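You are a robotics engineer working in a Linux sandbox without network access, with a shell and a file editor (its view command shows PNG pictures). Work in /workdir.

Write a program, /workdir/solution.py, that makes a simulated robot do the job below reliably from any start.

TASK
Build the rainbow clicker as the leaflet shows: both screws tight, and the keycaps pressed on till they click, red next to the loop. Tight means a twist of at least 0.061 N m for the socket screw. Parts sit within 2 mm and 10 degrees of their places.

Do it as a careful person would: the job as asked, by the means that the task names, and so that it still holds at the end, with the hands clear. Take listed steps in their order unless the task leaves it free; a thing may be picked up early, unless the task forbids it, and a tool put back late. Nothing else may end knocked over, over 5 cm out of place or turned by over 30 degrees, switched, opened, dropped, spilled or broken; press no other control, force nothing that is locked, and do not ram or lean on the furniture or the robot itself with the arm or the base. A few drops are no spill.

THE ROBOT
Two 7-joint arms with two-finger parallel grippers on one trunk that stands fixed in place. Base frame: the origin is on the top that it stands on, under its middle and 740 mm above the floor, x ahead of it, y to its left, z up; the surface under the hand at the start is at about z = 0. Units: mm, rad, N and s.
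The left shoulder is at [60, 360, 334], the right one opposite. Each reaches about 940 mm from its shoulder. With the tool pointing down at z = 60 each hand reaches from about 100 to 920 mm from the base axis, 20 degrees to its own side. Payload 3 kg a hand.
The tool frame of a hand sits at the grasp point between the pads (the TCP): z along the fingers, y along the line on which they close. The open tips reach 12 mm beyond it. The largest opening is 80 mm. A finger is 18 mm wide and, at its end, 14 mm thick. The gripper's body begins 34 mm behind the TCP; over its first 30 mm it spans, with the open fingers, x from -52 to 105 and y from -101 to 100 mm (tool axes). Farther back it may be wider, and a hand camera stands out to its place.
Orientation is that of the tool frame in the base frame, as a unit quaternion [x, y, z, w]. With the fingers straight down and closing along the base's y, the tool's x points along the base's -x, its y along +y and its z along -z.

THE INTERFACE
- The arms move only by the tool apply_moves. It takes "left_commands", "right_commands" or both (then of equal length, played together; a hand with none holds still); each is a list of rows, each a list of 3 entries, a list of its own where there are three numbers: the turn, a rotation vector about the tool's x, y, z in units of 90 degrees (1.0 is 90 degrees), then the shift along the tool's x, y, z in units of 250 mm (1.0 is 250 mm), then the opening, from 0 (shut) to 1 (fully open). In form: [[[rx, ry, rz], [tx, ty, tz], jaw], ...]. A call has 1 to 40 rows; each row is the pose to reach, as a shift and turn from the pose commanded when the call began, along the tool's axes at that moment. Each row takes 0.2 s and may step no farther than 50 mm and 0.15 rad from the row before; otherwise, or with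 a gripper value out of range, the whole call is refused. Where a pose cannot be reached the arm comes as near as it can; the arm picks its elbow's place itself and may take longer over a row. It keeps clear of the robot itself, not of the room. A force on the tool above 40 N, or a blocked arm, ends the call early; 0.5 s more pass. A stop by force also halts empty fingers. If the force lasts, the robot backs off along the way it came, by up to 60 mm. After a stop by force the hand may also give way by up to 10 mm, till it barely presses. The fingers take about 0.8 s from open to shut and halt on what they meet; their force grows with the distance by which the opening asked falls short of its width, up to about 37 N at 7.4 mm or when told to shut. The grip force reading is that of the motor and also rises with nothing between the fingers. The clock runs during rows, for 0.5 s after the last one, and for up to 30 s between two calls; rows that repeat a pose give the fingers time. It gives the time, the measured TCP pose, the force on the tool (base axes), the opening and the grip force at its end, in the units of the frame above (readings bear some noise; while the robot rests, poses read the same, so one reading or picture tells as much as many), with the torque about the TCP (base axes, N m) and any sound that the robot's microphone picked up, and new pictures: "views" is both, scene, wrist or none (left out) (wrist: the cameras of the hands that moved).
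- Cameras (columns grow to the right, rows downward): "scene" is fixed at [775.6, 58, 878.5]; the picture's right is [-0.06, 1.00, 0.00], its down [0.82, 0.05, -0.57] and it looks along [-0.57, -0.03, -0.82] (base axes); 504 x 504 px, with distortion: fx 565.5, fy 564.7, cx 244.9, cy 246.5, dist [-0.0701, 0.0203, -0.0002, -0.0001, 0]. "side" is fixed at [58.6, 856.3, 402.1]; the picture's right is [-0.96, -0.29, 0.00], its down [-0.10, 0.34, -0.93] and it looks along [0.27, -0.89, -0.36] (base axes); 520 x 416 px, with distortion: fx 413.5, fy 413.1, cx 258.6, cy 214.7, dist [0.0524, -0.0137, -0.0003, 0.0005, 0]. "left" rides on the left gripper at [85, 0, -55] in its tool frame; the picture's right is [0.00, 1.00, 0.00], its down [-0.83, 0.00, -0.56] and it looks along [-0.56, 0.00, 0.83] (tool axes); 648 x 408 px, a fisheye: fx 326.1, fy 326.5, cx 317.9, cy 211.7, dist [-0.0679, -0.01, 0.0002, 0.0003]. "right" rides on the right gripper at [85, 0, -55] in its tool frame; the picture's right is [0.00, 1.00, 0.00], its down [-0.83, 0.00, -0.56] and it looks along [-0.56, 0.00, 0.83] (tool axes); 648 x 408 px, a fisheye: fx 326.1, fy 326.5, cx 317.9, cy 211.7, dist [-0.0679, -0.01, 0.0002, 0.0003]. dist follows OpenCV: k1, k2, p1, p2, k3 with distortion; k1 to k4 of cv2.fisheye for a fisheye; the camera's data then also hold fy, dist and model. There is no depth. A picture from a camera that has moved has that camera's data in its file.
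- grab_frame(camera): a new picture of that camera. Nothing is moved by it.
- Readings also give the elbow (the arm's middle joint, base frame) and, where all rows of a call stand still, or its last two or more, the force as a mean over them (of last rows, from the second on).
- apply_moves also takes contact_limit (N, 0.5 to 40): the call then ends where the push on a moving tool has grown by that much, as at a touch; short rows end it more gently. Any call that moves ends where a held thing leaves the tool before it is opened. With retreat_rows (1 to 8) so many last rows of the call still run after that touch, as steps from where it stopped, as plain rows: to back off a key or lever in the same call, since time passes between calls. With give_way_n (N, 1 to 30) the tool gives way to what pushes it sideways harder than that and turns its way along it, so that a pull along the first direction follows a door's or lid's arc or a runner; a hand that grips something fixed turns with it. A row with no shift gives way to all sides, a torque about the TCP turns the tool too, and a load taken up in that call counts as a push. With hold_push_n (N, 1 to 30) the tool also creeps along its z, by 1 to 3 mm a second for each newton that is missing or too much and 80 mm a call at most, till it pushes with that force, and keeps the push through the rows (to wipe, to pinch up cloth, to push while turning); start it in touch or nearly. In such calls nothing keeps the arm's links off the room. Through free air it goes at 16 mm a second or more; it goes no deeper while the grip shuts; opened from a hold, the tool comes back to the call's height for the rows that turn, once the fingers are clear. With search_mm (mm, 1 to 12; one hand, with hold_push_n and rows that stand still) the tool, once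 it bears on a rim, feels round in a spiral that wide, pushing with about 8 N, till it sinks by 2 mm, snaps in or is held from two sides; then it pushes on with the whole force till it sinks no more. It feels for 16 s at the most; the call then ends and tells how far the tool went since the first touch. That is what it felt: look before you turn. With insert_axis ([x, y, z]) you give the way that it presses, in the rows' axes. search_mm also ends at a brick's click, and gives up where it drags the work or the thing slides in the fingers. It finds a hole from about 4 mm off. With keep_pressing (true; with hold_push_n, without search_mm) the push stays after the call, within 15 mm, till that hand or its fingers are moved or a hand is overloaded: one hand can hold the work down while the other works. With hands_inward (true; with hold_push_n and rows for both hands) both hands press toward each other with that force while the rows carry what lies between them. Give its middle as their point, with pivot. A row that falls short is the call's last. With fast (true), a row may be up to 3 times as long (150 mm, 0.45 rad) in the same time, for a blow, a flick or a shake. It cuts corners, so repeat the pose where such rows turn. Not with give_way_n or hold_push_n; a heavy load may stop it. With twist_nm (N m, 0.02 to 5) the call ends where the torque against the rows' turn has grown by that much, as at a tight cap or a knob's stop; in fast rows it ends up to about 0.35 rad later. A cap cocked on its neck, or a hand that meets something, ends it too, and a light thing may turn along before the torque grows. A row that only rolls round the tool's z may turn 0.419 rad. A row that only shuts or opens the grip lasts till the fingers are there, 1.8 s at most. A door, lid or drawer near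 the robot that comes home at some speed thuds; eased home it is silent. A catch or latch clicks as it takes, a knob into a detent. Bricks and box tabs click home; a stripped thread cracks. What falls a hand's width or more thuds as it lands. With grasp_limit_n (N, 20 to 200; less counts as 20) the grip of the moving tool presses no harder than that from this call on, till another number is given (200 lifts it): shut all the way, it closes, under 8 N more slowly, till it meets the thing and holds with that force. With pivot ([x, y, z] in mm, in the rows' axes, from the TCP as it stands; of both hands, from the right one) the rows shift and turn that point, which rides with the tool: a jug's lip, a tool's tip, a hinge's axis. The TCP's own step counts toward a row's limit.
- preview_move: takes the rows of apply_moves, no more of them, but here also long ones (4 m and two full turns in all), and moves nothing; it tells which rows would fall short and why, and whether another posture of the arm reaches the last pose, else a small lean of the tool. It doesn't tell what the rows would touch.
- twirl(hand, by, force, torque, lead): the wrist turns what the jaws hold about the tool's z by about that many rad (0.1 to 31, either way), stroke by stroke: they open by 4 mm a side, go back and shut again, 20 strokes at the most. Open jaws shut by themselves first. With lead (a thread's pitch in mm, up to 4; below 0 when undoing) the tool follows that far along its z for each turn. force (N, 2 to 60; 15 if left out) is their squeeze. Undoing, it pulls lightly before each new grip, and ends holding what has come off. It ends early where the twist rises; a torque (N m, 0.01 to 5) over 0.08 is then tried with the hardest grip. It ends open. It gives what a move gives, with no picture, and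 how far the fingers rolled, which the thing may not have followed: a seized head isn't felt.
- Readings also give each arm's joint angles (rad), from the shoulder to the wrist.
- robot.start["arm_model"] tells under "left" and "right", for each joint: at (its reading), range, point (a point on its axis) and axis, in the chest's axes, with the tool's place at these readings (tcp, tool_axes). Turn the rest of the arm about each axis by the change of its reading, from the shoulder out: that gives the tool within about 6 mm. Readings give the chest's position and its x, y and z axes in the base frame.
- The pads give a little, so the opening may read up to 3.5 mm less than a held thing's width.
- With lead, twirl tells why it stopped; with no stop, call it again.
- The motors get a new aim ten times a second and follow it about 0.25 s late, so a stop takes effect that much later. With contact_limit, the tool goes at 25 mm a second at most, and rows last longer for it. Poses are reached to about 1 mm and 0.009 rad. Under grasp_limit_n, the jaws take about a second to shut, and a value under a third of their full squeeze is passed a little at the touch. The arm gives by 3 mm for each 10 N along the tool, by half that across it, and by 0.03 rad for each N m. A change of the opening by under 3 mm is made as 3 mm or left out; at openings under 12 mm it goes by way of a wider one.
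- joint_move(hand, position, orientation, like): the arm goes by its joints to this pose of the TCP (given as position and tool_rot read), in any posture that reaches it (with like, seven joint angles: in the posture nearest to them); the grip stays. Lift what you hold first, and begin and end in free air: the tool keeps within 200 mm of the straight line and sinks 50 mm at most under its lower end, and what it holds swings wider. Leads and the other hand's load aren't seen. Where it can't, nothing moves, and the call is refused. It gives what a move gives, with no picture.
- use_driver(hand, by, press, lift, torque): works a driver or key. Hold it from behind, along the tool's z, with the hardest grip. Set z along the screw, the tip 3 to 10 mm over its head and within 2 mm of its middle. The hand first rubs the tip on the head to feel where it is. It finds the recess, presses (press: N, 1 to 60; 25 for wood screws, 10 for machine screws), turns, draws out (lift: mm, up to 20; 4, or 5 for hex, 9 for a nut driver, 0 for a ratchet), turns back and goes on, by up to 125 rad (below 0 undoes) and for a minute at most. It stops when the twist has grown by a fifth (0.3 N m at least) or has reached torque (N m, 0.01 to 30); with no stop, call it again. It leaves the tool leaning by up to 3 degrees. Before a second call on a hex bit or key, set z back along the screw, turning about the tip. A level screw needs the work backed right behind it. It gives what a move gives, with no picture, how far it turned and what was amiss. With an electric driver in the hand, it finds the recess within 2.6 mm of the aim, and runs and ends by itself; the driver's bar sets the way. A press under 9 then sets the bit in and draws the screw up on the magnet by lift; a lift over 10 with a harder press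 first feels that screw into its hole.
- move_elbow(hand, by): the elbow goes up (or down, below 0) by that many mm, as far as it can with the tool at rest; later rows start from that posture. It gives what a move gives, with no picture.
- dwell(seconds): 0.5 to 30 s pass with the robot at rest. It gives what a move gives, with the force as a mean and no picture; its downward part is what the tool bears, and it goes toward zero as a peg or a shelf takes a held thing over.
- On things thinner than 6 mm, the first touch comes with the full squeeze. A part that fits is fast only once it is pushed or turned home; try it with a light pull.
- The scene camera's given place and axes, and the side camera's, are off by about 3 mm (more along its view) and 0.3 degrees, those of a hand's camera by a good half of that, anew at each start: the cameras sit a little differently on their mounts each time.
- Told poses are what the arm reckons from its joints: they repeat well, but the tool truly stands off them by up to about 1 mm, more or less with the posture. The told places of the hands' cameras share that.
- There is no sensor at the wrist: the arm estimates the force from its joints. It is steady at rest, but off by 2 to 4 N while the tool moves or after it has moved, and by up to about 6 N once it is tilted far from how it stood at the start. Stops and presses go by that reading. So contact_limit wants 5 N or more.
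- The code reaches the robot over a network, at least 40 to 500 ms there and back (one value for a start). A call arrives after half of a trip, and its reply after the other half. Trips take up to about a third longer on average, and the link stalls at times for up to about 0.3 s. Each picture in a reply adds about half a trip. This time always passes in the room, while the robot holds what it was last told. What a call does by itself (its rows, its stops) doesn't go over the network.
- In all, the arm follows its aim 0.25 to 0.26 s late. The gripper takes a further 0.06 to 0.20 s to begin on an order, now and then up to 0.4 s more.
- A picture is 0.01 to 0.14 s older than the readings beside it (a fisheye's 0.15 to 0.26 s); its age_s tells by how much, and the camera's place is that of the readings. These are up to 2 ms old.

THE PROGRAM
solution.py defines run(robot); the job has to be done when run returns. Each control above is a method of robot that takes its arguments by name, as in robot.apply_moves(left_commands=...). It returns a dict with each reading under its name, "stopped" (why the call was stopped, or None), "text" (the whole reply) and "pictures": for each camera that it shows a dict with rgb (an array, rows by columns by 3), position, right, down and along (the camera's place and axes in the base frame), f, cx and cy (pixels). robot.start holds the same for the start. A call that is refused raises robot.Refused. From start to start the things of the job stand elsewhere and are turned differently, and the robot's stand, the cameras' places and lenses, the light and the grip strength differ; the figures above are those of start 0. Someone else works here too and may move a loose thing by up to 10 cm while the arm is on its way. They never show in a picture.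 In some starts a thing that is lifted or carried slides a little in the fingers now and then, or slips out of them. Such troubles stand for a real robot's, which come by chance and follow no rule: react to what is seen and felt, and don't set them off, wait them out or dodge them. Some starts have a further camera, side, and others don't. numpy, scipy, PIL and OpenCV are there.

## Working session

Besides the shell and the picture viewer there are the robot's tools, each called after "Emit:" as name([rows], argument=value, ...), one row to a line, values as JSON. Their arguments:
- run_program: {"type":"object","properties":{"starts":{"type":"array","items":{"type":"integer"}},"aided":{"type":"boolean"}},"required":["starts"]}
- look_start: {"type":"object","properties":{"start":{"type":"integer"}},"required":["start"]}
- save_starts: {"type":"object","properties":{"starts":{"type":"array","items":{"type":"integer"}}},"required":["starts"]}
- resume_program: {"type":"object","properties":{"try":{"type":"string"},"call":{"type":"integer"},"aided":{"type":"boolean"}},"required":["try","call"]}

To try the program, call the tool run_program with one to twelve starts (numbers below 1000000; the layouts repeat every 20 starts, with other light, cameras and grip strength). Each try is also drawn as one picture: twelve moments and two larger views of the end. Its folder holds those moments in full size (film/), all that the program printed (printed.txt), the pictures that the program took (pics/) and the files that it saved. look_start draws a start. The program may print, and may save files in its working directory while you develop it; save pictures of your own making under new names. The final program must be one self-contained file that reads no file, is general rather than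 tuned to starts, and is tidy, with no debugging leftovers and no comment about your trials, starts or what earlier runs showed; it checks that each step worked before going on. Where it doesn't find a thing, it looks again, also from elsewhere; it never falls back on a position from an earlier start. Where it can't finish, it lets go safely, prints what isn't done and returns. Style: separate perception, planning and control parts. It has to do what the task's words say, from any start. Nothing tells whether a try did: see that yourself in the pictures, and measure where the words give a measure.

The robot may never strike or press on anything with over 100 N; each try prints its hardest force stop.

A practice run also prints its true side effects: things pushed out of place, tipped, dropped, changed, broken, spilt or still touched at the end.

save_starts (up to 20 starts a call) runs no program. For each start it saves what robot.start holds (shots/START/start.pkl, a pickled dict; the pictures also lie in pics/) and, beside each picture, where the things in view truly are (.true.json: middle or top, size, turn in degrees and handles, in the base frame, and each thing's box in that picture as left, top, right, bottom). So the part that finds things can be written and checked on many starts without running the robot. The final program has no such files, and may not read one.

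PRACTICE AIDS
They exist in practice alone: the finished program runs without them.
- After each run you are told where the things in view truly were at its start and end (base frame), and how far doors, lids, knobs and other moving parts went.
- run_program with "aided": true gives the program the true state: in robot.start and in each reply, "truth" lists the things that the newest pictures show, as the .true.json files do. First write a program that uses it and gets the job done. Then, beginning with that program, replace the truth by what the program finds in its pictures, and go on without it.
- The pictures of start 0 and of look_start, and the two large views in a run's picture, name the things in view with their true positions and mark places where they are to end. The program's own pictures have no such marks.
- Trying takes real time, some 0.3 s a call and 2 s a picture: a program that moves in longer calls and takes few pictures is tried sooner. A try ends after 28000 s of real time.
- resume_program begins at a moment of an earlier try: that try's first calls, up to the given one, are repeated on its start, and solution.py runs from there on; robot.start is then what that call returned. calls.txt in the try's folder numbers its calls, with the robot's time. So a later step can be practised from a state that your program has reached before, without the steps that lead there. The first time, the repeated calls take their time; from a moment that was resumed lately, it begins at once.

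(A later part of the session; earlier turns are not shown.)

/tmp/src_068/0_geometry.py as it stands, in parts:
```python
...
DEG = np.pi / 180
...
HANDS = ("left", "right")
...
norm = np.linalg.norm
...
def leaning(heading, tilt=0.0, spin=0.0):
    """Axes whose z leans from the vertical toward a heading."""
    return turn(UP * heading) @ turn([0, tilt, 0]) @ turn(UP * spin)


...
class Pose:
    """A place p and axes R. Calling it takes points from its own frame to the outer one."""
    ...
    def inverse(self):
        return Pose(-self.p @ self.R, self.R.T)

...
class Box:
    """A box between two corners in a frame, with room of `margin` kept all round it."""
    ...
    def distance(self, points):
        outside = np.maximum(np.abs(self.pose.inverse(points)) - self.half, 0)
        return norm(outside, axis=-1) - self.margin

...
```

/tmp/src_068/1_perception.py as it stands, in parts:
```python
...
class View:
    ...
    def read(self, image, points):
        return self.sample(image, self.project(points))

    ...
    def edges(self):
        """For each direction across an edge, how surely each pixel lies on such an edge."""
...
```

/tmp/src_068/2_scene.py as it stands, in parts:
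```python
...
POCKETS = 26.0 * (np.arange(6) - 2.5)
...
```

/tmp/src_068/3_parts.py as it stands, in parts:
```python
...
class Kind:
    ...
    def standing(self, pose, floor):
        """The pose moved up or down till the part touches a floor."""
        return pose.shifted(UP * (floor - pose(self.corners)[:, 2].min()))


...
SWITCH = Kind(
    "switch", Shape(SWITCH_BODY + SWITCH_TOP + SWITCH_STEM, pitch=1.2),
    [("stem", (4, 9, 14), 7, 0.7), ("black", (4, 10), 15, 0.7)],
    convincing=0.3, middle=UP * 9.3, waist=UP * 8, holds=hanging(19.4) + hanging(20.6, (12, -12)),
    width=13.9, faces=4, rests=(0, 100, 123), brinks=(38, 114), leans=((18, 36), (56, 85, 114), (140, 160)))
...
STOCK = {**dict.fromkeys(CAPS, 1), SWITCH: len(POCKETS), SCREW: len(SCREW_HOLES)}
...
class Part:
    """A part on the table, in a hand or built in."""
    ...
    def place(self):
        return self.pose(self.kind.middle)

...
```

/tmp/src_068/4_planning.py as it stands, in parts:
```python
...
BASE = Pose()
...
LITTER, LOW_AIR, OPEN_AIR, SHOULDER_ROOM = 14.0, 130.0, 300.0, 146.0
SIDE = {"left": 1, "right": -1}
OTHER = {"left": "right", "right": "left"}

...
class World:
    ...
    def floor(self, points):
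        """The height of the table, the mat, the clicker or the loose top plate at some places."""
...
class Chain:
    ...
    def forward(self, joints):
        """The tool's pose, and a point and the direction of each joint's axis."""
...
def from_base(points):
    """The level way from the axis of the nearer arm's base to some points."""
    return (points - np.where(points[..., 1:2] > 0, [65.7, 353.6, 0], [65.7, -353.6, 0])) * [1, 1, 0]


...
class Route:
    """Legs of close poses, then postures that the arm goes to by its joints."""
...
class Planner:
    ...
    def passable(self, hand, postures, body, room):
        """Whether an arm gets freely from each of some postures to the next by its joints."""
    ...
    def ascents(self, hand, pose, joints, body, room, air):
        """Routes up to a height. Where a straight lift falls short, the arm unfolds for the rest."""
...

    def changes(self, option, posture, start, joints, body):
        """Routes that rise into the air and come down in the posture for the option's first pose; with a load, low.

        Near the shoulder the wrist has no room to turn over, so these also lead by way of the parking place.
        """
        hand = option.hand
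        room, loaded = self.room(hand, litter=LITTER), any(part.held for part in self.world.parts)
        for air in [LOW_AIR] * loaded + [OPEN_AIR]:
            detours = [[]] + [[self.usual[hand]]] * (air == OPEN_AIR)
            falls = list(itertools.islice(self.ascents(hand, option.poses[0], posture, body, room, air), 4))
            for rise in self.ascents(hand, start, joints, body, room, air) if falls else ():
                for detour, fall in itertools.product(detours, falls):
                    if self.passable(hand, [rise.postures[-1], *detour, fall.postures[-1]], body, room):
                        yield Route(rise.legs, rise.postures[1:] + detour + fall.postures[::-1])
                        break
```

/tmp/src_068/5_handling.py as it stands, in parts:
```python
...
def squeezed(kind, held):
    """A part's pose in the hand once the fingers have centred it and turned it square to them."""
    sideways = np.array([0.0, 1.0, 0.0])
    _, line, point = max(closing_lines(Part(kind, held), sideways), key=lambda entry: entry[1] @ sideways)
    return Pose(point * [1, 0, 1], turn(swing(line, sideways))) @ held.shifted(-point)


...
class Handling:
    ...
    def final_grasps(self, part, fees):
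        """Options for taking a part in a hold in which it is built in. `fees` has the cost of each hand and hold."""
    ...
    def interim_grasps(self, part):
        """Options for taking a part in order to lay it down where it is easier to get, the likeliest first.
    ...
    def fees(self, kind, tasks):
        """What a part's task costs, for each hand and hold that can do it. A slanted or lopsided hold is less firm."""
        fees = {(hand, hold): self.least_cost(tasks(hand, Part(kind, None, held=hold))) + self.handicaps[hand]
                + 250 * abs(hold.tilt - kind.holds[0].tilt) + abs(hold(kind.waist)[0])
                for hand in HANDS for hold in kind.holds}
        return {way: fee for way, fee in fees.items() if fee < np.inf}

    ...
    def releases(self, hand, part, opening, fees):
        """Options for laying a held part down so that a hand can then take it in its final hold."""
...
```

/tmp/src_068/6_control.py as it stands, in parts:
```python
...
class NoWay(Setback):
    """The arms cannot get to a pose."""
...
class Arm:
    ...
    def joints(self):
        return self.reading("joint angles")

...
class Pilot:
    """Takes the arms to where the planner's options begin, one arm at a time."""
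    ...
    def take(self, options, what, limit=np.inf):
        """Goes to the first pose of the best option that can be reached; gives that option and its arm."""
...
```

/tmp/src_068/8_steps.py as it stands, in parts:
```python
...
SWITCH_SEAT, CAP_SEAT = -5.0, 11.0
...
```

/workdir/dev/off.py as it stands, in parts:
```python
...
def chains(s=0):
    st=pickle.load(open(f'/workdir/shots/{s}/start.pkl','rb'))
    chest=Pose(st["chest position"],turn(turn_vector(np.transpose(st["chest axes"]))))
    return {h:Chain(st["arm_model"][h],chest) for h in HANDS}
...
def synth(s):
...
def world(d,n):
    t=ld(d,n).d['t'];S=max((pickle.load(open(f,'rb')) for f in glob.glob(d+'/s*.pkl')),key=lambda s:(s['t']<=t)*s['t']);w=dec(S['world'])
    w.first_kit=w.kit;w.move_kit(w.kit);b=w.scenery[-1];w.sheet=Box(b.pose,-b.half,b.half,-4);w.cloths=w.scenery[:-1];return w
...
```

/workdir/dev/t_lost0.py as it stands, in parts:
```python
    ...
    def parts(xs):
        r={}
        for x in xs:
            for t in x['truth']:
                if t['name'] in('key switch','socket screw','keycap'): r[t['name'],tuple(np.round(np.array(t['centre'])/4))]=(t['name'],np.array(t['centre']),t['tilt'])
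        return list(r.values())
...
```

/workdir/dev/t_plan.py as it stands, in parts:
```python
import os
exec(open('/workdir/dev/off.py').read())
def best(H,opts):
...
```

View /workdir/pics/a.png

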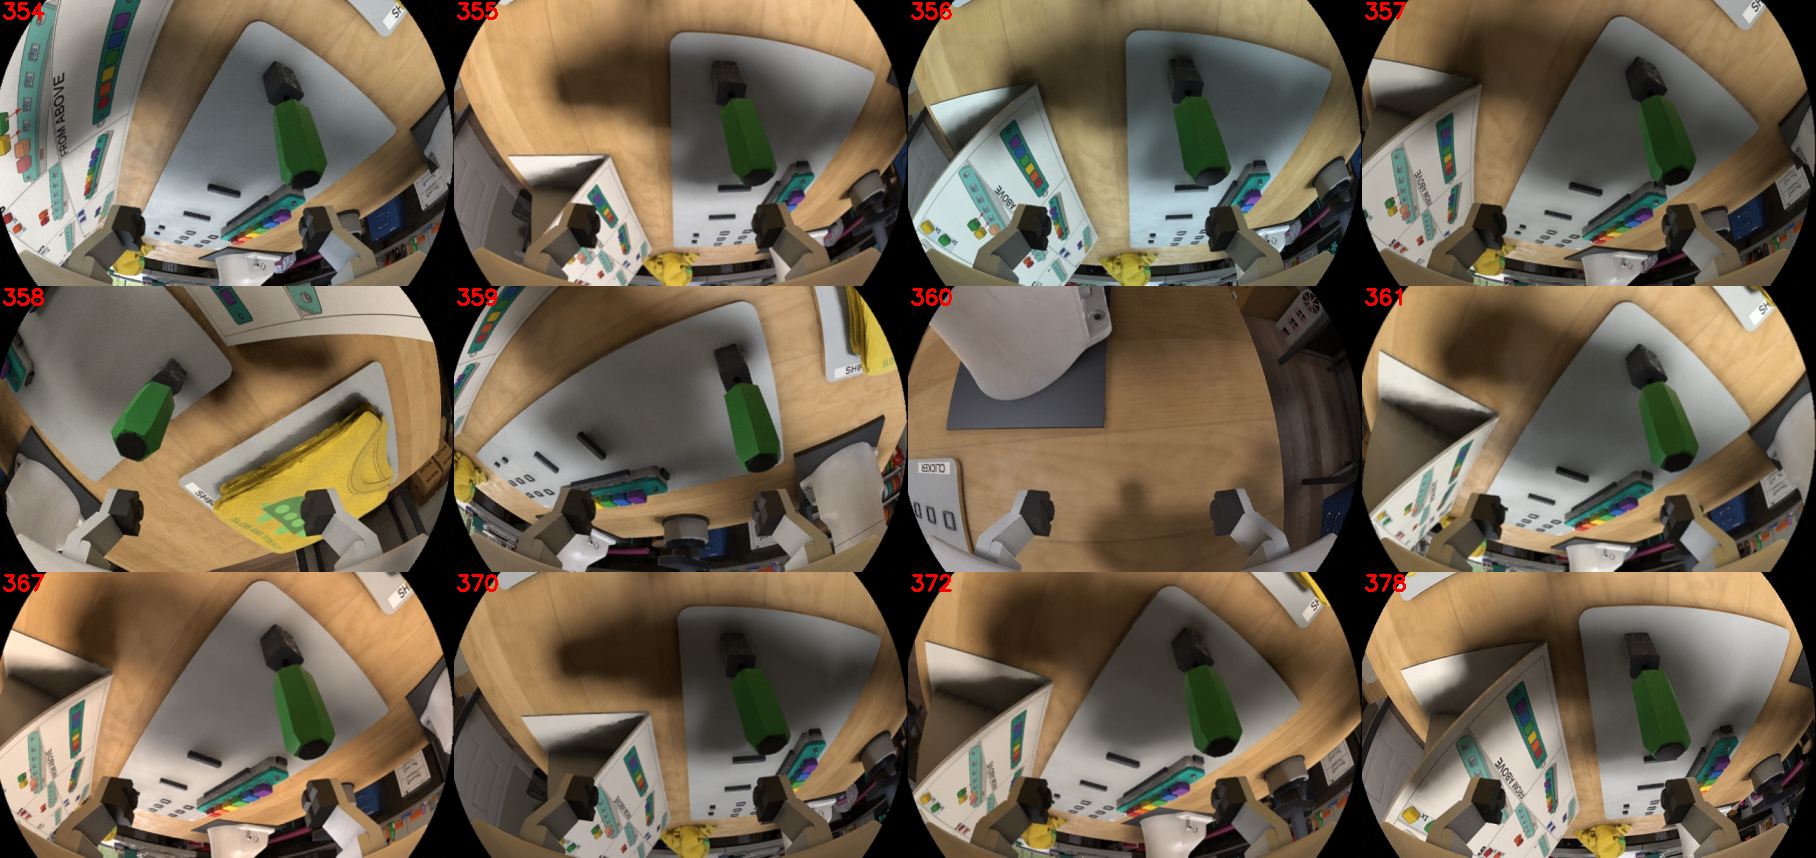

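View /workdir/pics/b.png

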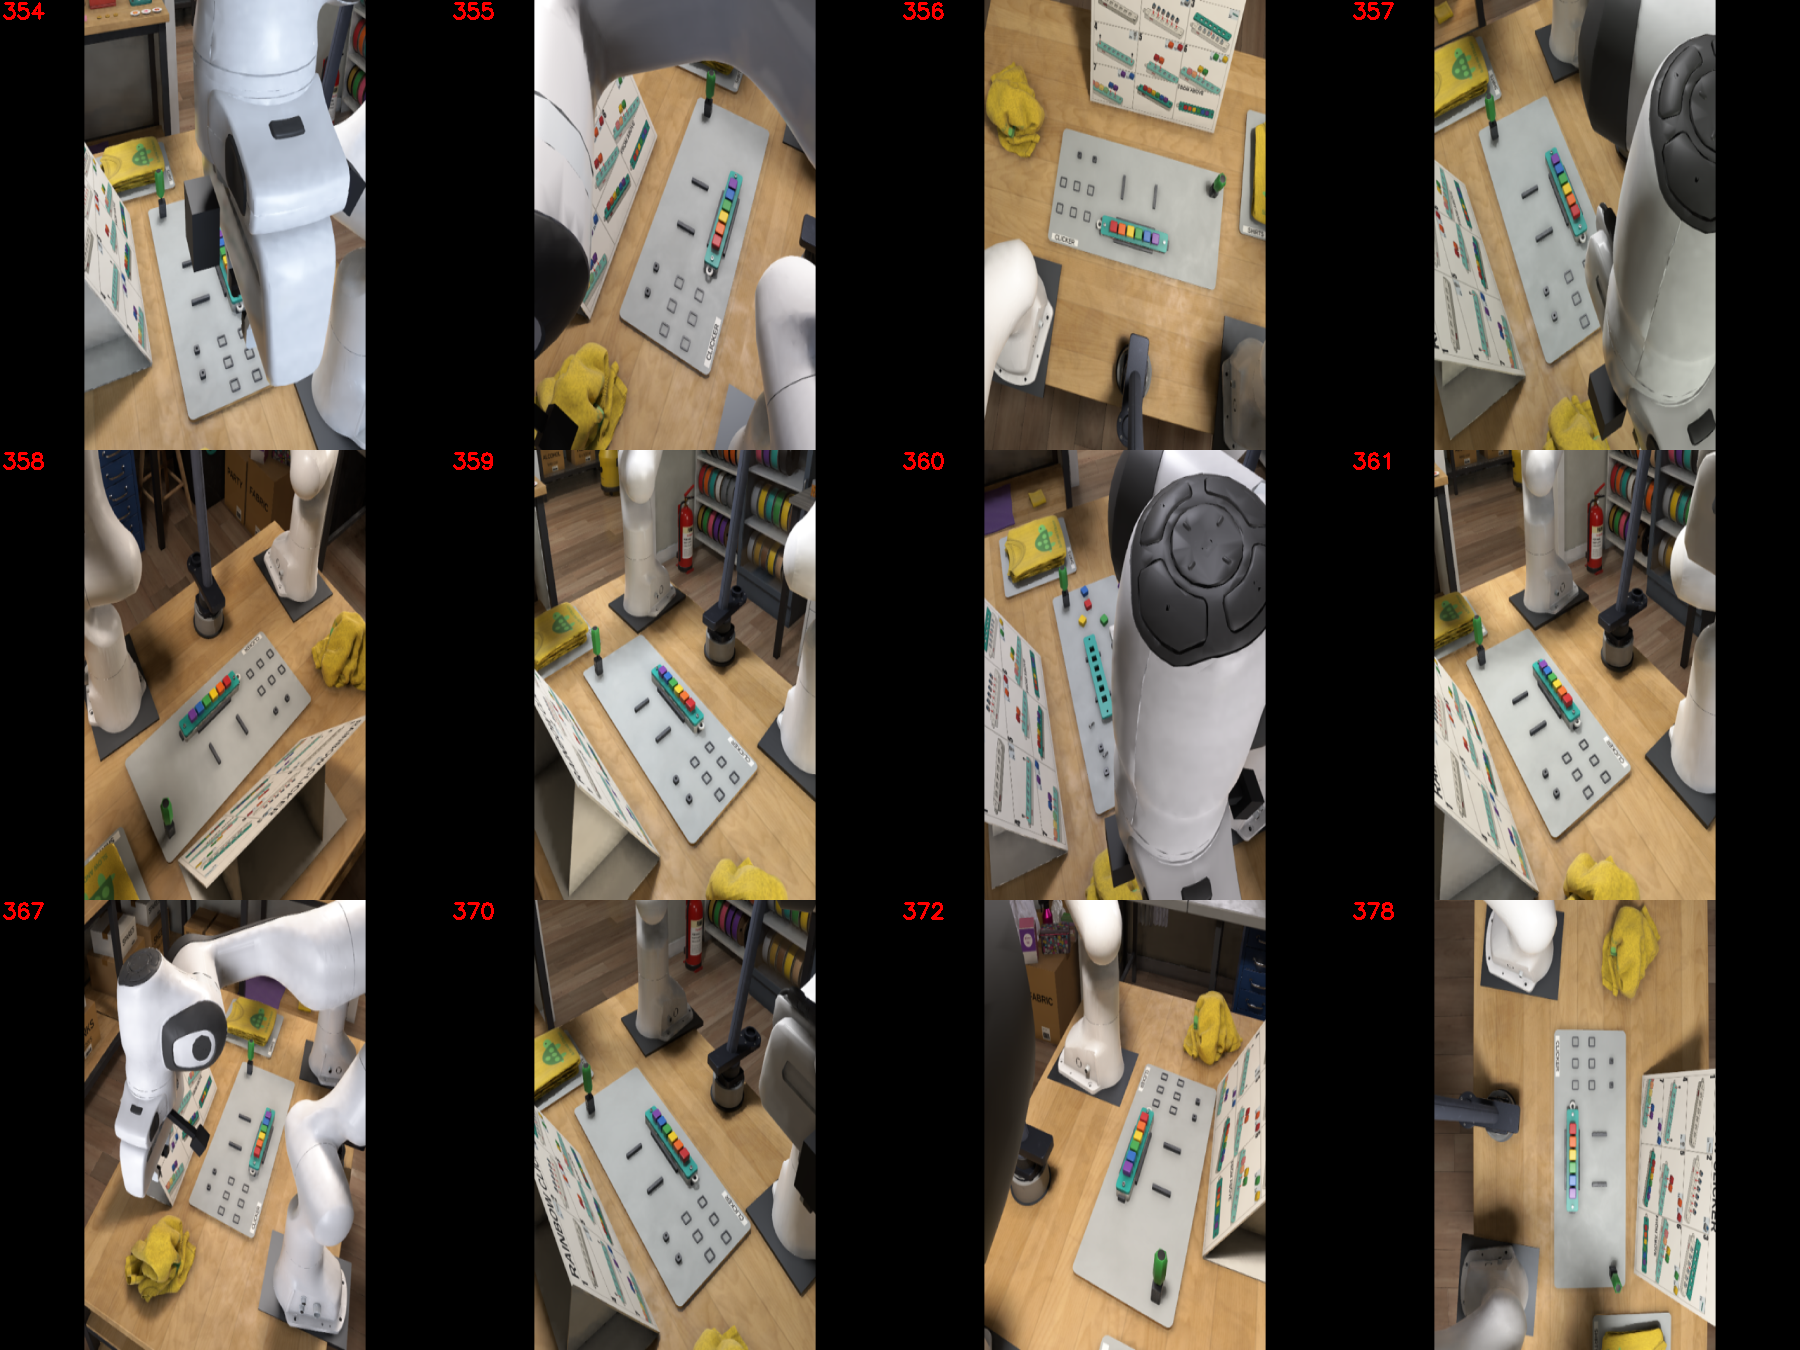

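```bash
cd /workdir && cat > dev/t_swing.py <<'E'
exec(open('/workdir/dev/off.py').read())
import time
class FA:
    def __init__(s,hand,ch,q,load,width): s.hand,s.ch,s.joints,s.load,s.width,s.opening,s.path=hand,ch,q,load,width,0.,[];s.jm=0
    pose=property(lambda s:s.ch.forward(s.joints)[0])
    def can_pass(s,p): return True
    def raise_elbow(s): pass
    def nudge(s,*a,**k): pass
    def follow(s,legs):
        ps=sum(legs,[]);t=s.ch.follow(ps,s.joints)
        if not t: raise NoWay('x')
        s.joints=t[-1];s.path+=[p.p for p in ps]
    def change_posture(s,t,q):
        s.path+=[s.ch.forward(x)[0].p for x in np.linspace(s.joints,q,6)[1:]];s.joints=q;s.jm+=1;return True
def case(s,verbose=False):
    w,H=synth(s);pl=H.planner;out=[]
    for part in [p for p in w.parts if p.kind in STOCK and norm(from_base(p.place))<215]:
        k=part.kind;seat=Pose([POCKETS[3],0,SWITCH_SEAT if k is SWITCH else CAP_SEAT]);tasks=partial(H.placings,seat,28);fees=H.fees(k,tasks)
        arms={h:FA(h,pl.chains[h],pl.usual[h],None,80.) for h in HANDS}
        for a in arms.values(): a.opening=80.
        pi=Pilot(arms,pl,None);fin=True
        try: o,a=pi.take(H.final_grasps(part,fees) if part.ready else [],'t',110)
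        except NoWay:
            fin=False
            try: o,a=pi.take(list(itertools.islice(H.interim_grasps(part),30)),'t')
            except NoWay: continue
        if abs(a.joints[4])<1.0 : continue
        pose=part.pose;part.held=squeezed(k,o.poses[1].inverse@part.pose);a.load=part;a.width=float(round(k.width));a.path=[a.pose.p];a.jm=0;q0=a.joints;t=time.process_time()
        try: pi.take(tasks(a.hand,part) if fin else H.releases(a.hand,part,round(a.width),fees),'b')
        except NoWay: print(s,'NOWAY')
        p=np.array(a.path);print(s,k.name[:6],part.place[:2].round(),a.hand,fin,q0.round(1),'jm',a.jm,'maxy',np.abs(p[:,1]).max().round(),'x',p[:,0].min().round(),p[:,0].max().round(),'z',p[:,2].max().round(),f'cpu{time.process_time()-t:.1f}',flush=True)
        if verbose: print(p[::2].round().astype(int).tolist())
        part.held=None
for s in map(int,sys.argv[1:]): case(s,len(sys.argv)==2)
E
(timeout 200 python dev/t_swing.py 0 > /tmp/a.txt 2>&1; timeout 150 python dev/t_swing.py 1 2 3 4 5 6 7 8 9 >> /tmp/a.txt 2>&1) & timeout 170 python dev/t_swing.py 10 11 12 13 14 15 16 17 18 19 > /tmp/b.txt 2>&1; wait; cat /tmp/a.txt /tmp/b.txt
```

```text
0 switch [200. 234.] left True [ 0.5  0.2  0.5  2.9  2.5 -0.1  1.9] jm 5 maxy 234.0 x 200.0 380.0 z 178.0 cpu0.4
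[[200, 234, 53], [226, 216, 88], [274, 180, 117], [317, 145, 156], [346, 134, 163], [367, 114, 170], [378, 88, 175], [379, 61, 178], [370, 35, 177], [353, 15, 173], [332, 3, 165], [310, -1, 154], [289, 3, 142], [273, 15, 130], [273, 15, 66]]
2 switch [175. 190.] left True [ 1.   0.2 -0.3  2.8 -2.5 -0.1 -3.4] jm 5 maxy 190.0 x 175.0 307.0 z 166.0 cpu0.4
3 switch [166. 235.] left True [ 0.6  0.2 -0.1  3.  -2.5 -0.  -0.7] jm 5 maxy 235.0 x 166.0 450.0 z 167.0 cpu0.3
3 purple [ 239. -326.] right False [ 0.8  0.2 -0.1  2.9  2.3 -0.1  1.4] jm 5 maxy 322.0 x 193.0 410.0 z 173.0 cpu4.2
4 switch [240. 312.] left True [ 0.5  0.2  0.1  2.9  2.4 -0.   1.2] jm 5 maxy 312.0 x 240.0 426.0 z 141.0 cpu0.3
4 purple [ 211. -255.] right True [ 0.5  0.2 -0.1  2.9 -2.4 -0.  -1.4] jm 6 maxy 255.0 x 211.0 355.0 z 193.0 cpu0.5
5 switch [101. 191.] left True [ 1.2  0.2 -0.2  2.9 -2.5 -0.  -0.9] jm 5 maxy 191.0 x 101.0 320.0 z 140.0 cpu0.5
5 purple [ 174. -195.] left False [ 0.6  0.7  0.7  2.1 -1.2  0.6  0.2] jm 0 maxy 191.0 x 168.0 390.0 z 100.0 cpu3.2
6 switch [ 73. 182.] left True [ 1.6  0.2  0.2  2.9  2.4 -0.1  0.3] jm 5 maxy 182.0 x 72.0 196.0 z 202.0 cpu0.4
6 switch [278. 334.] left True [-0.1  0.3  0.5  2.8  2.3 -0.2 -1.2] jm 6 maxy 336.0 x 196.0 432.0 z 189.0 cpu0.4
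6 blue k [ 234. -266.] right False [-0.3  0.4  1.   2.9 -1.1  1.1  0.1] jm 0 maxy 264.0 x 234.0 356.0 z 160.0 cpu1.8
6 purple [ 185. -215.] right True [ 0.8  0.2  0.3  2.9  2.5 -0.1  0.6] jm 5 maxy 215.0 x 149.0 196.0 z 162.0 cpu0.3
7 switch [248. 374.] left True [-0.1  0.2  0.3  2.9  2.4 -0.1  1. ] jm 5 maxy 374.0 x 248.0 422.0 z 147.0 cpu0.4
8 switch [234. 373.] left True [ 0.1  0.2  0.2  2.9  2.5 -0.   1.5] jm 5 maxy 373.0 x 234.0 421.0 z 146.0 cpu0.4
9 orange [ 237. -266.] right False [ 0.8  0.2  0.   2.9 -1.1  0.8 -0. ] jm 0 maxy 264.0 x 236.0 397.0 z 160.0 cpu3.9
10 switch [196. 362.] left False [-0.   0.4  0.4  2.8  2.4 -0.3  0.5] jm 6 maxy 372.0 x 206.0 538.0 z 215.0 cpu4.8
11 switch [210. 253.] left True [ 0.6  0.2  0.3  2.9  2.5 -0.1  0.7] jm 5 maxy 253.0 x 210.0 360.0 z 154.0 cpu0.3
11 orange [ 233. -293.] right False [-0.1  0.5  0.6  2.7  2.5 -0.4  0.8] jm 6 maxy 295.0 x 229.0 554.0 z 211.0 cpu7.7
12 switch [240. 358.] left True [ 0.1  0.2 -0.4  2.9 -2.5 -0.1 -1. ] jm 0 maxy 358.0 x 211.0 240.0 z 64.0 cpu0.2
13 green  [ 221. -332.] right False [ 0.2  0.4  0.4  2.8  2.4 -0.3 -2.8] jm 5 maxy 352.0 x 221.0 444.0 z 130.0 cpu4.0
13 purple [ 270. -387.] right True [-0.2  0.2  0.4  2.8  2.3 -0.1 -2.5] jm 0 maxy 387.0 x 244.0 270.0 z 73.0 cpu0.2
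15 switch [129. 213.] left True [ 0.9  0.2 -0.1  3.  -2.5 -0.  -1.4] jm 5 maxy 213.0 x 129.0 289.0 z 143.0 cpu0.4
16 switch [224. 315.] left True [ 0.2  0.2 -0.3  2.9 -2.5 -0.1 -1.5] jm 6 maxy 315.0 x 224.0 419.0 z 149.0 cpu0.5
17 switch [170. 222.] left True [ 0.8  0.2 -0.2  2.9 -2.4 -0.1 -1.5] jm 6 maxy 222.0 x 170.0 319.0 z 152.0 cpu0.5
18 purple [ 234. -317.] right False [ 0.6  0.4 -0.6  2.7 -2.5 -0.4 -0.6] jm 5 maxy 317.0 x 234.0 477.0 z 200.0 cpu2.8
19 switch [232. 304.] left True [ 0.5  0.2  0.1  2.9  2.4 -0.   0.5] jm 7 maxy 304.0 x 232.0 417.0 z 150.0 cpu0.5
```

```bash
cd /workdir && python - <<'E'
s=open('dev/t_swing.py').read()
s=s.replace("def case(s,verbose=False):\n    w,H=synth(s);pl=H.planner;out=[]\n    for part in [p for p in w.parts if p.kind in STOCK and norm(from_base(p.place))<215]:",
"def case(s,x,y,yaw,verbose=False):\n    w,H=synth(s);pl=H.planner;out=[];w.parts=[p for p in w.parts if p.kind is not SWITCH]\n    w.cloths[:]=[Box(Pose([422,480,0]),(-100,-100,0),(100,100,75),3),Box(Pose([422,480,0]),(-70,-70,0),(70,70,112),3)];w.scenery=w.cloths+w.scenery[-1:]\n    w.parts.append(Part(SWITCH,SWITCH.standing(Pose([x,y,0],leaning(yaw*DEG)),w.floor(np.array([x,y,0.]))),1,True,True))\n    for part in w.parts[-1:]:")
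s=s[:s.rindex('for s in map')]+'''
if sys.argv[1]=='0': case(0,205,395,9,True)
for x,y,yaw in [(205,395,30),(205,395,60),(215,420,10),(220,390,80),(200,440,30),(210,350,0),(205,320,70),(190,290,60),(150,240,40),(230,450,20),(215,370,15),(100,210,10)][int(sys.argv[1])::2]: case(0,x,y,yaw)
'''
open('dev/t_swing2.py','w').write(s)
E
timeout 150 python dev/t_swing2.py 0 > /tmp/a.txt 2>&1 & timeout 150 python dev/t_swing2.py 1 > /tmp/b.txt 2>&1; wait; cat /tmp/a.txt /tmp/b.txt
```

```text
0 switch [205. 395.] left False [-0.   0.4 -0.5  2.8 -2.5 -0.3 -0.6] jm 6 maxy 395.0 x 205.0 528.0 z 199.0 cpu9.0
[[205, 395, 45], [205, 395, 105], [276, 366, 94], [343, 333, 92], [404, 294, 97], [455, 251, 108], [494, 205, 122], [519, 157, 137], [528, 107, 151], [522, 55, 163], [500, 2, 171], [461, -53, 177], [406, -106, 184], [336, -158, 193], [293, -180, 185], [290, -173, 157], [285, -165, 130], [285, -165, 53]]
0 switch [205. 395.] left False [-0.1  0.4 -0.5  2.8 -2.4 -0.3 -0.5] jm 6 maxy 395.0 x 205.0 531.0 z 199.0 cpu9.2
0 switch [200. 440.] left True [-0.7  0.2 -0.1  3.  -2.5 -0.  -1. ] jm 5 maxy 718.0 x 200.0 523.0 z 220.0 cpu0.4
0 switch [215. 370.] left False [-0.3  0.4  0.6  2.8  2.5 -0.4  0.6] jm 5 maxy 370.0 x 215.0 611.0 z 219.0 cpu8.7
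0 switch [205. 395.] left False [-0.1  0.4 -0.5  2.8 -2.4 -0.3 -0.5] jm 6 maxy 395.0 x 205.0 531.0 z 199.0 cpu8.9
0 switch [220. 390.] left False [-0.3  0.4  0.4  2.8  2.5 -0.3  0.4] jm 5 maxy 403.0 x 220.0 550.0 z 197.0 cpu9.2
0 switch [210. 350.] left True [ 0.5  0.3 -0.6  2.8 -2.5 -0.3 -0.8] jm 5 maxy 350.0 x 210.0 453.0 z 152.0 cpu0.3
0 switch [230. 450.] left False [-0.9  0.5  0.6  2.7  2.5 -0.4 -2.5] jm 5 maxy 553.0 x 230.0 584.0 z 226.0 cpu9.2
0 switch [100. 210.] left True [ 0.9  0.4  0.6  2.8  2.5 -0.3  0.8] jm 6 maxy 210.0 x 100.0 273.0 z 160.0 cpu0.3
```

```bash
cd /workdir && python - <<'E'
p='src/4_planning.py';s=open(p).read()
old=s[s.index("    def changes(self, option"):]
new='''    def crossings(self, hand, first, last, air, loaded):
        """Postures from one to another, each run of them with a cost: how far it swings a load out of the safe air.

        Near the shoulder the wrist has no room to turn over, so one run leads by way of the parking place.
        """
        shoulder_first, bend_last = np.r_[last[0], first[1:]], np.r_[last[:5], first[5], last[6]]
        stops = [shoulder_first, bend_last] * loaded + [self.usual[hand]] * (air == OPEN_AIR)
        for postures in [[first, last]] + [[first, stop, last] for stop in stops]:
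            steps = np.linspace(postures[:-1], postures[1:], 9).reshape(-1, 7)
            stray = max(SAFE_AIR.distance(self.chains[hand].forward(step)[0].p) for step in steps) if loaded else 0
            yield stray + 35 * len(postures), postures

    def changes(self, option, posture, start, joints, body):
        """Routes that rise into the air and come down in the posture for the option's first pose; with a load, low."""
        hand = option.hand
        room, loaded = self.room(hand, litter=LITTER), any(part.held for part in self.world.parts)
        for air in [LOW_AIR] * loaded + [OPEN_AIR]:
            falls = list(itertools.islice(self.ascents(hand, option.poses[0], posture, body, room, air), 4))
            for rise in self.ascents(hand, start, joints, body, room, air) if falls else ():
                ways = [(*crossing, fall) for fall in falls
                        for crossing in self.crossings(hand, rise.postures[-1], fall.postures[-1], air, loaded)]
                for _, postures, fall in sorted(ways, key=lambda way: way[0]):
                    if self.passable(hand, postures, body, room):
                        yield Route(rise.legs, rise.postures[1:] + postures[1:-1] + fall.postures[::-1])
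                        break


'''
assert old.endswith('break\n\n\n') or old.endswith('break\n\n'), repr(old[-20:])
tail=old[old.rindex('break')+5:]
s=s.replace(old,new.rstrip('\n')+tail)
s=s.replace('''SIDE = {"left": 1, "right": -1}
''','''# A part that slips out of the fingers in here lands far from the table's edges.
SAFE_AIR = Box(BASE, (150, -330, 0), (450, 330, 190))
SIDE = {"left": 1, "right": -1}
''')
open(p,'w').write(s)
E
grep -n "def distance" -A4 src/0_geometry.py; ./build.sh; head -12 dev/dv.py
timeout 150 python dev/t_swing2.py 0 > /tmp/a.txt 2>&1 & timeout 150 python dev/t_swing2.py 1 > /tmp/b.txt 2>&1; wait; cat /tmp/a.txt /tmp/b.txt
timeout 150 python dev/t_swing.py 0 1 2 3 4 5 6 7 8 9 > /tmp/a.txt 2>&1 & timeout 170 python dev/t_swing.py 10 11 12 13 14 15 16 17 18 19 > /tmp/b.txt 2>&1; wait; cat /tmp/a.txt /tmp/b.txt; grep -h "SETBACK" runs/06[0-6]*/log.txt | cut -c8- | sed 's/[-0-9.]\+/N/g' | sort | uniq -c | sort -rn | head -30 | cut -c1-420
```

```text
134:    def distance(self, points):
135-        outside = np.maximum(np.abs(self.pose.inverse(points)) - self.half, 0)
136-        return norm(outside, axis=-1) - self.margin
137-
138-    def hides(self, eye, points):
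3054 solution.py
import glob,pickle,sys,time
exec(compile(''.join(open(f).read() for f in sorted(glob.glob('/workdir/src/*.py'))),'sol','exec'))
np.set_printoptions(precision=2,suppress=True,linewidth=170)
def old(f):
    d=pickle.load(open(f,'rb'));v=View(d['pic'],d['hand'],Pose(d['p'],d['R']),d['width']);v.d=d;return v
def save(im,f='/workdir/pics/a.png'): im=np.clip(im,0,255).astype(np.uint8);cv2.imwrite(f,np.ascontiguousarray(im[...,::-1]) if im.ndim==3 else im)
def mont(ims,c):
    ims=list(ims)+[ims[0]*0]*(-len(ims)%c);save(np.vstack([np.hstack(ims[i:i+c]) for i in range(0,len(ims),c)]))
def drawbox(im,v,b,col=(255,0,0)):
    P=b.points()
    for i in range(8):
        for k in (1,2,4):
0 switch [205. 395.] left False [-0.   0.4 -0.5  2.8 -2.5 -0.3 -0.6] jm 6 maxy 395.0 x 205.0 528.0 z 199.0 cpu8.8
[[205, 395, 45], [205, 395, 105], [276, 366, 94], [343, 333, 92], [404, 294, 97], [455, 251, 108], [494, 205, 122], [519, 157, 137], [528, 107, 151], [522, 55, 163], [500, 2, 171], [461, -53, 177], [406, -106, 184], [336, -158, 193], [293, -180, 185], [290, -173, 157], [285, -165, 130], [285, -165, 53]]
0 switch [205. 395.] left False [-0.1  0.4 -0.5  2.8 -2.4 -0.3 -0.5] jm 6 maxy 395.0 x 205.0 531.0 z 199.0 cpu8.8
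0 switch [200. 440.] left True [-0.7  0.2 -0.1  3.  -2.5 -0.  -1. ] jm 5 maxy 718.0 x 200.0 523.0 z 220.0 cpu0.4
0 switch [215. 370.] left False [-0.3  0.4  0.6  2.8  2.5 -0.4  0.6] jm 7 maxy 370.0 x 71.0 377.0 z 130.0 cpu8.9
0 switch [205. 395.] left False [-0.1  0.4 -0.5  2.8 -2.4 -0.3 -0.5] jm 6 maxy 395.0 x 205.0 531.0 z 199.0 cpu8.9
0 switch [220. 390.] left False [-0.3  0.4  0.4  2.8  2.5 -0.3  0.4] jm 7 maxy 390.0 x 112.0 377.0 z 130.0 cpu8.9
0 switch [210. 350.] left True [ 0.5  0.3 -0.6  2.8 -2.5 -0.3 -0.8] jm 5 maxy 350.0 x 210.0 453.0 z 152.0 cpu0.3
0 switch [230. 450.] left False [-0.9  0.5  0.6  2.7  2.5 -0.4 -2.5] jm 8 maxy 510.0 x 145.0 377.0 z 146.0 cpu8.8
0 switch [100. 210.] left True [ 0.9  0.4  0.6  2.8  2.5 -0.3  0.8] jm 6 maxy 210.0 x 100.0 273.0 z 160.0 cpu0.4
0 switch [200. 234.] left True [ 0.5  0.2  0.5  2.9  2.5 -0.1  1.9] jm 5 maxy 234.0 x 200.0 380.0 z 178.0 cpu0.4
2 switch [175. 190.] left True [ 1.   0.2 -0.3  2.8 -2.5 -0.1 -3.4] jm 5 maxy 190.0 x 175.0 307.0 z 166.0 cpu0.4
3 switch [166. 235.] left True [ 0.6  0.2 -0.1  3.  -2.5 -0.  -0.7] jm 5 maxy 235.0 x 166.0 450.0 z 167.0 cpu0.4
3 purple [ 239. -326.] right False [ 0.8  0.2 -0.1  2.9  2.3 -0.1  1.4] jm 5 maxy 322.0 x 193.0 410.0 z 173.0 cpu4.3
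4 switch [240. 312.] left True [ 0.5  0.2  0.1  2.9  2.4 -0.   1.2] jm 5 maxy 312.0 x 240.0 426.0 z 141.0 cpu0.4
4 purple [ 211. -255.] right True [ 0.5  0.2 -0.1  2.9 -2.4 -0.  -1.4] jm 6 maxy 255.0 x 211.0 355.0 z 193.0 cpu0.5
5 switch [101. 191.] left True [ 1.2  0.2 -0.2  2.9 -2.5 -0.  -0.9] jm 5 maxy 191.0 x 101.0 320.0 z 140.0 cpu0.5
5 purple [ 174. -195.] left False [ 0.6  0.7  0.7  2.1 -1.2  0.6  0.2] jm 0 maxy 191.0 x 168.0 390.0 z 100.0 cpu3.4
6 switch [ 73. 182.] left True [ 1.6  0.2  0.2  2.9  2.4 -0.1  0.3] jm 5 maxy 182.0 x 72.0 196.0 z 202.0 cpu0.4
6 switch [278. 334.] left True [-0.1  0.3  0.5  2.8  2.3 -0.2 -1.2] jm 6 maxy 336.0 x 196.0 432.0 z 189.0 cpu0.5
6 blue k [ 234. -266.] right False [-0.3  0.4  1.   2.9 -1.1  1.1  0.1] jm 0 maxy 264.0 x 234.0 356.0 z 160.0 cpu1.8
6 purple [ 185. -215.] right True [ 0.8  0.2  0.3  2.9  2.5 -0.1  0.6] jm 5 maxy 215.0 x 149.0 196.0 z 162.0 cpu0.4
7 switch [248. 374.] left True [-0.1  0.2  0.3  2.9  2.4 -0.1  1. ] jm 5 maxy 374.0 x 248.0 422.0 z 147.0 cpu0.4
8 switch [234. 373.] left True [ 0.1  0.2  0.2  2.9  2.5 -0.   1.5] jm 5 maxy 373.0 x 234.0 421.0 z 146.0 cpu0.4
9 orange [ 237. -266.] right False [ 0.8  0.2  0.   2.9 -1.1  0.8 -0. ] jm 0 maxy 264.0 x 236.0 397.0 z 160.0 cpu3.9
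10 switch [196. 362.] left False [-0.   0.4  0.4  2.8  2.4 -0.3  0.5] jm 7 maxy 372.0 x 178.0 393.0 z 184.0 cpu4.8
11 switch [210. 253.] left True [ 0.6  0.2  0.3  2.9  2.5 -0.1  0.7] jm 5 maxy 253.0 x 210.0 360.0 z 154.0 cpu0.4
11 orange [ 233. -293.] right False [-0.1  0.5  0.6  2.7  2.5 -0.4  0.8] jm 9 maxy 295.0 x 229.0 528.0 z 317.0 cpu8.0
12 switch [240. 358.] left True [ 0.1  0.2 -0.4  2.9 -2.5 -0.1 -1. ] jm 0 maxy 358.0 x 211.0 240.0 z 64.0 cpu0.2
13 green  [ 221. -332.] right False [ 0.2  0.4  0.4  2.8  2.4 -0.3 -2.8] jm 4 maxy 345.0 x 221.0 442.0 z 130.0 cpu4.2
13 purple [ 270. -387.] right True [-0.2  0.2  0.4  2.8  2.3 -0.1 -2.5] jm 0 maxy 387.0 x 244.0 270.0 z 73.0 cpu0.2
15 switch [129. 213.] left True [ 0.9  0.2 -0.1  3.  -2.5 -0.  -1.4] jm 5 maxy 213.0 x 129.0 289.0 z 143.0 cpu0.4
16 switch [224. 315.] left True [ 0.2  0.2 -0.3  2.9 -2.5 -0.1 -1.5] jm 6 maxy 315.0 x 224.0 419.0 z 149.0 cpu0.5
17 switch [170. 222.] left True [ 0.8  0.2 -0.2  2.9 -2.4 -0.1 -1.5] jm 6 maxy 222.0 x 170.0 319.0 z 152.0 cpu0.5
18 purple [ 234. -317.] right False [ 0.6  0.4 -0.6  2.7 -2.5 -0.4 -0.6] jm 5 maxy 317.0 x 234.0 477.0 z 200.0 cpu2.9
19 switch [232. 304.] left True [ 0.5  0.2  0.1  2.9  2.4 -0.   0.5] jm 7 maxy 304.0 x 232.0 417.0 z 150.0 cpu0.5
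    112 SETBACK forced drop vN
     92 SETBACK found no way to take the top plate vN
     92 SETBACK found no way to take the switch vN
     67 SETBACK found no way to take the screw vN
     65 SETBACK found no way to get at the top plate vN
     45 SETBACK found no way to get at the screw vN
     39 SETBACK the left arm was stopped: stopped in row N (left hand): the force on the tool changed by as much as was asked; the commanded pose now lies on the row's line, as far along as the tool got vN
     35 SETBACK found no way to reach the holder vN
     35 SETBACK found no way to lay the screwdriver down vN
     31 SETBACK the top plate does not go in vN
     22 SETBACK the right arm was stopped: stopped in row N (right hand): the force on the tool changed by as much as was asked; the commanded pose now lies on the row's line, as far along as the tool got vN
     13 SETBACK the screw does not stand in its hole vN
     10 SETBACK the screw does not sit in its place vN
     10 SETBACK the left arm was stopped: stopped in row N (left hand): the held thing left the tool; the commanded pose is now the measured one vN
     10 SETBACK cannot get at the screw vN
      9 SETBACK the right arm was stopped: stopped in row N (right hand): the held thing left the tool; the commanded pose is now the measured one vN
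      9 SETBACK found no way to take the green keycap vN
      7 SETBACK the fingers do not get down to the screw vN
      7 SETBACK found no way to take the yellow keycap vN
      7 SETBACK found no way to take the red keycap vN
      6 SETBACK the screw does not go in vN
      5 SETBACK found no way to take the blue keycap vN
      4 SETBACK the switch has slid in the fingers vN
      4 SETBACK the green keycap is no longer where it was vN
      4 SETBACK found no way to take the screwdriver vN
      3 SETBACK the top plate has slid in the fingers vN
      3 SETBACK found no way to take the purple keycap vN
      3 SETBACK found no way to see the kit vN
      3 SETBACK cannot get the top plate to lie well vN
      2 SETBACK the switch is no longer where it was vN
```

```bash
cd /workdir && python - <<'E'
p='src/4_planning.py';s=open(p).read()
a=s.index('    def crossings(');b=s.index('            steps = np.linspace(postures[:-1]')
s=s[:a]+'''    def crossings(self, hand, first, last, air, loaded):
        """Runs of postures from one to another, each with a cost that grows as it swings a load out of the safe air.

        Near the shoulder the wrist has no room to turn over, so one run leads by way of the parking place.
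        """
        arm_first, bend_last = np.r_[last[:4], first[4:]], np.r_[last[:5], first[5], last[6]]
        detours = [[arm_first], [arm_first, bend_last]] * loaded + [[self.usual[hand]]] * (air == OPEN_AIR)
        for postures in ([first, *detour, last] for detour in [[], *detours]):
'''+s[b:]
open(p,'w').write(s)
s=open('dev/t_swing2.py').read()
s=s[:s.index("if sys.argv[1]=='0'")]+'''
for x,y,yaw in [(200,440,30),(208,395,12),(212,400,15),(215,410,20),(215,425,25),(220,390,80),(215,370,15),(230,450,20),(225,440,28),(220,385,10)][int(sys.argv[1])::2]: case(0,x,y,yaw,(x,y)==(200,440))
'''
open('dev/t_swing2.py','w').write(s)
E
./build.sh
timeout 150 python dev/t_swing2.py 0 > /tmp/a.txt 2>&1 & timeout 150 python dev/t_swing2.py 1 > /tmp/b.txt 2>&1; wait; cat /tmp/a.txt /tmp/b.txt
```

```text
3054 solution.py
0 switch [200. 440.] left True [-0.7  0.2 -0.1  3.  -2.5 -0.  -1. ] jm 5 maxy 718.0 x 200.0 523.0 z 220.0 cpu0.5
[[200, 440, 45], [231, 497, 62], [270, 612, 125], [273, 718, 219], [360, 671, 220], [430, 607, 219], [482, 531, 216], [513, 447, 210], [523, 359, 202], [511, 271, 190], [478, 189, 176], [425, 117, 161], [356, 57, 145], [273, 15, 130], [273, 15, 66]]
0 switch [212. 400.] left False [-0.1  0.4 -0.5  2.8 -2.5 -0.3 -0.5] jm 7 maxy 400.0 x 212.0 429.0 z 177.0 cpu8.5
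0 switch [215. 425.] left False [-0.5  0.2 -0.2  2.9 -2.5 -0.1 -0.7] jm 5 maxy 495.0 x 218.0 547.0 z 221.0 cpu9.0
0 switch [215. 370.] left False [-0.3  0.4  0.6  2.8  2.5 -0.4  0.6] jm 7 maxy 370.0 x 215.0 395.0 z 163.0 cpu8.9
0 switch [225. 440.] left False [-0.7  0.4  0.5  2.7  2.5 -0.4 -2.7] jm 9 maxy 492.0 x 225.0 490.0 z 231.0 cpu8.7
0 switch [208. 395.] left False [-0.1  0.4 -0.5  2.8 -2.5 -0.3 -0.5] jm 6 maxy 395.0 x 208.0 530.0 z 199.0 cpu8.5
0 switch [215. 410.] left False [-0.5  0.2 -0.1  3.  -2.5 -0.  -0.7] jm 5 maxy 478.0 x 215.0 537.0 z 217.0 cpu8.9
0 switch [220. 390.] left False [-0.3  0.4  0.4  2.8  2.5 -0.3  0.4] jm 7 maxy 390.0 x 220.0 395.0 z 163.0 cpu8.5
0 switch [230. 450.] left False [-0.9  0.5  0.6  2.7  2.5 -0.4 -2.5] jm 5 maxy 553.0 x 230.0 584.0 z 226.0 cpu8.7
0 switch [220. 385.] left False [-0.3  0.4  0.5  2.8  2.5 -0.4  0.5] jm 7 maxy 385.0 x 220.0 395.0 z 163.0 cpu8.8
```

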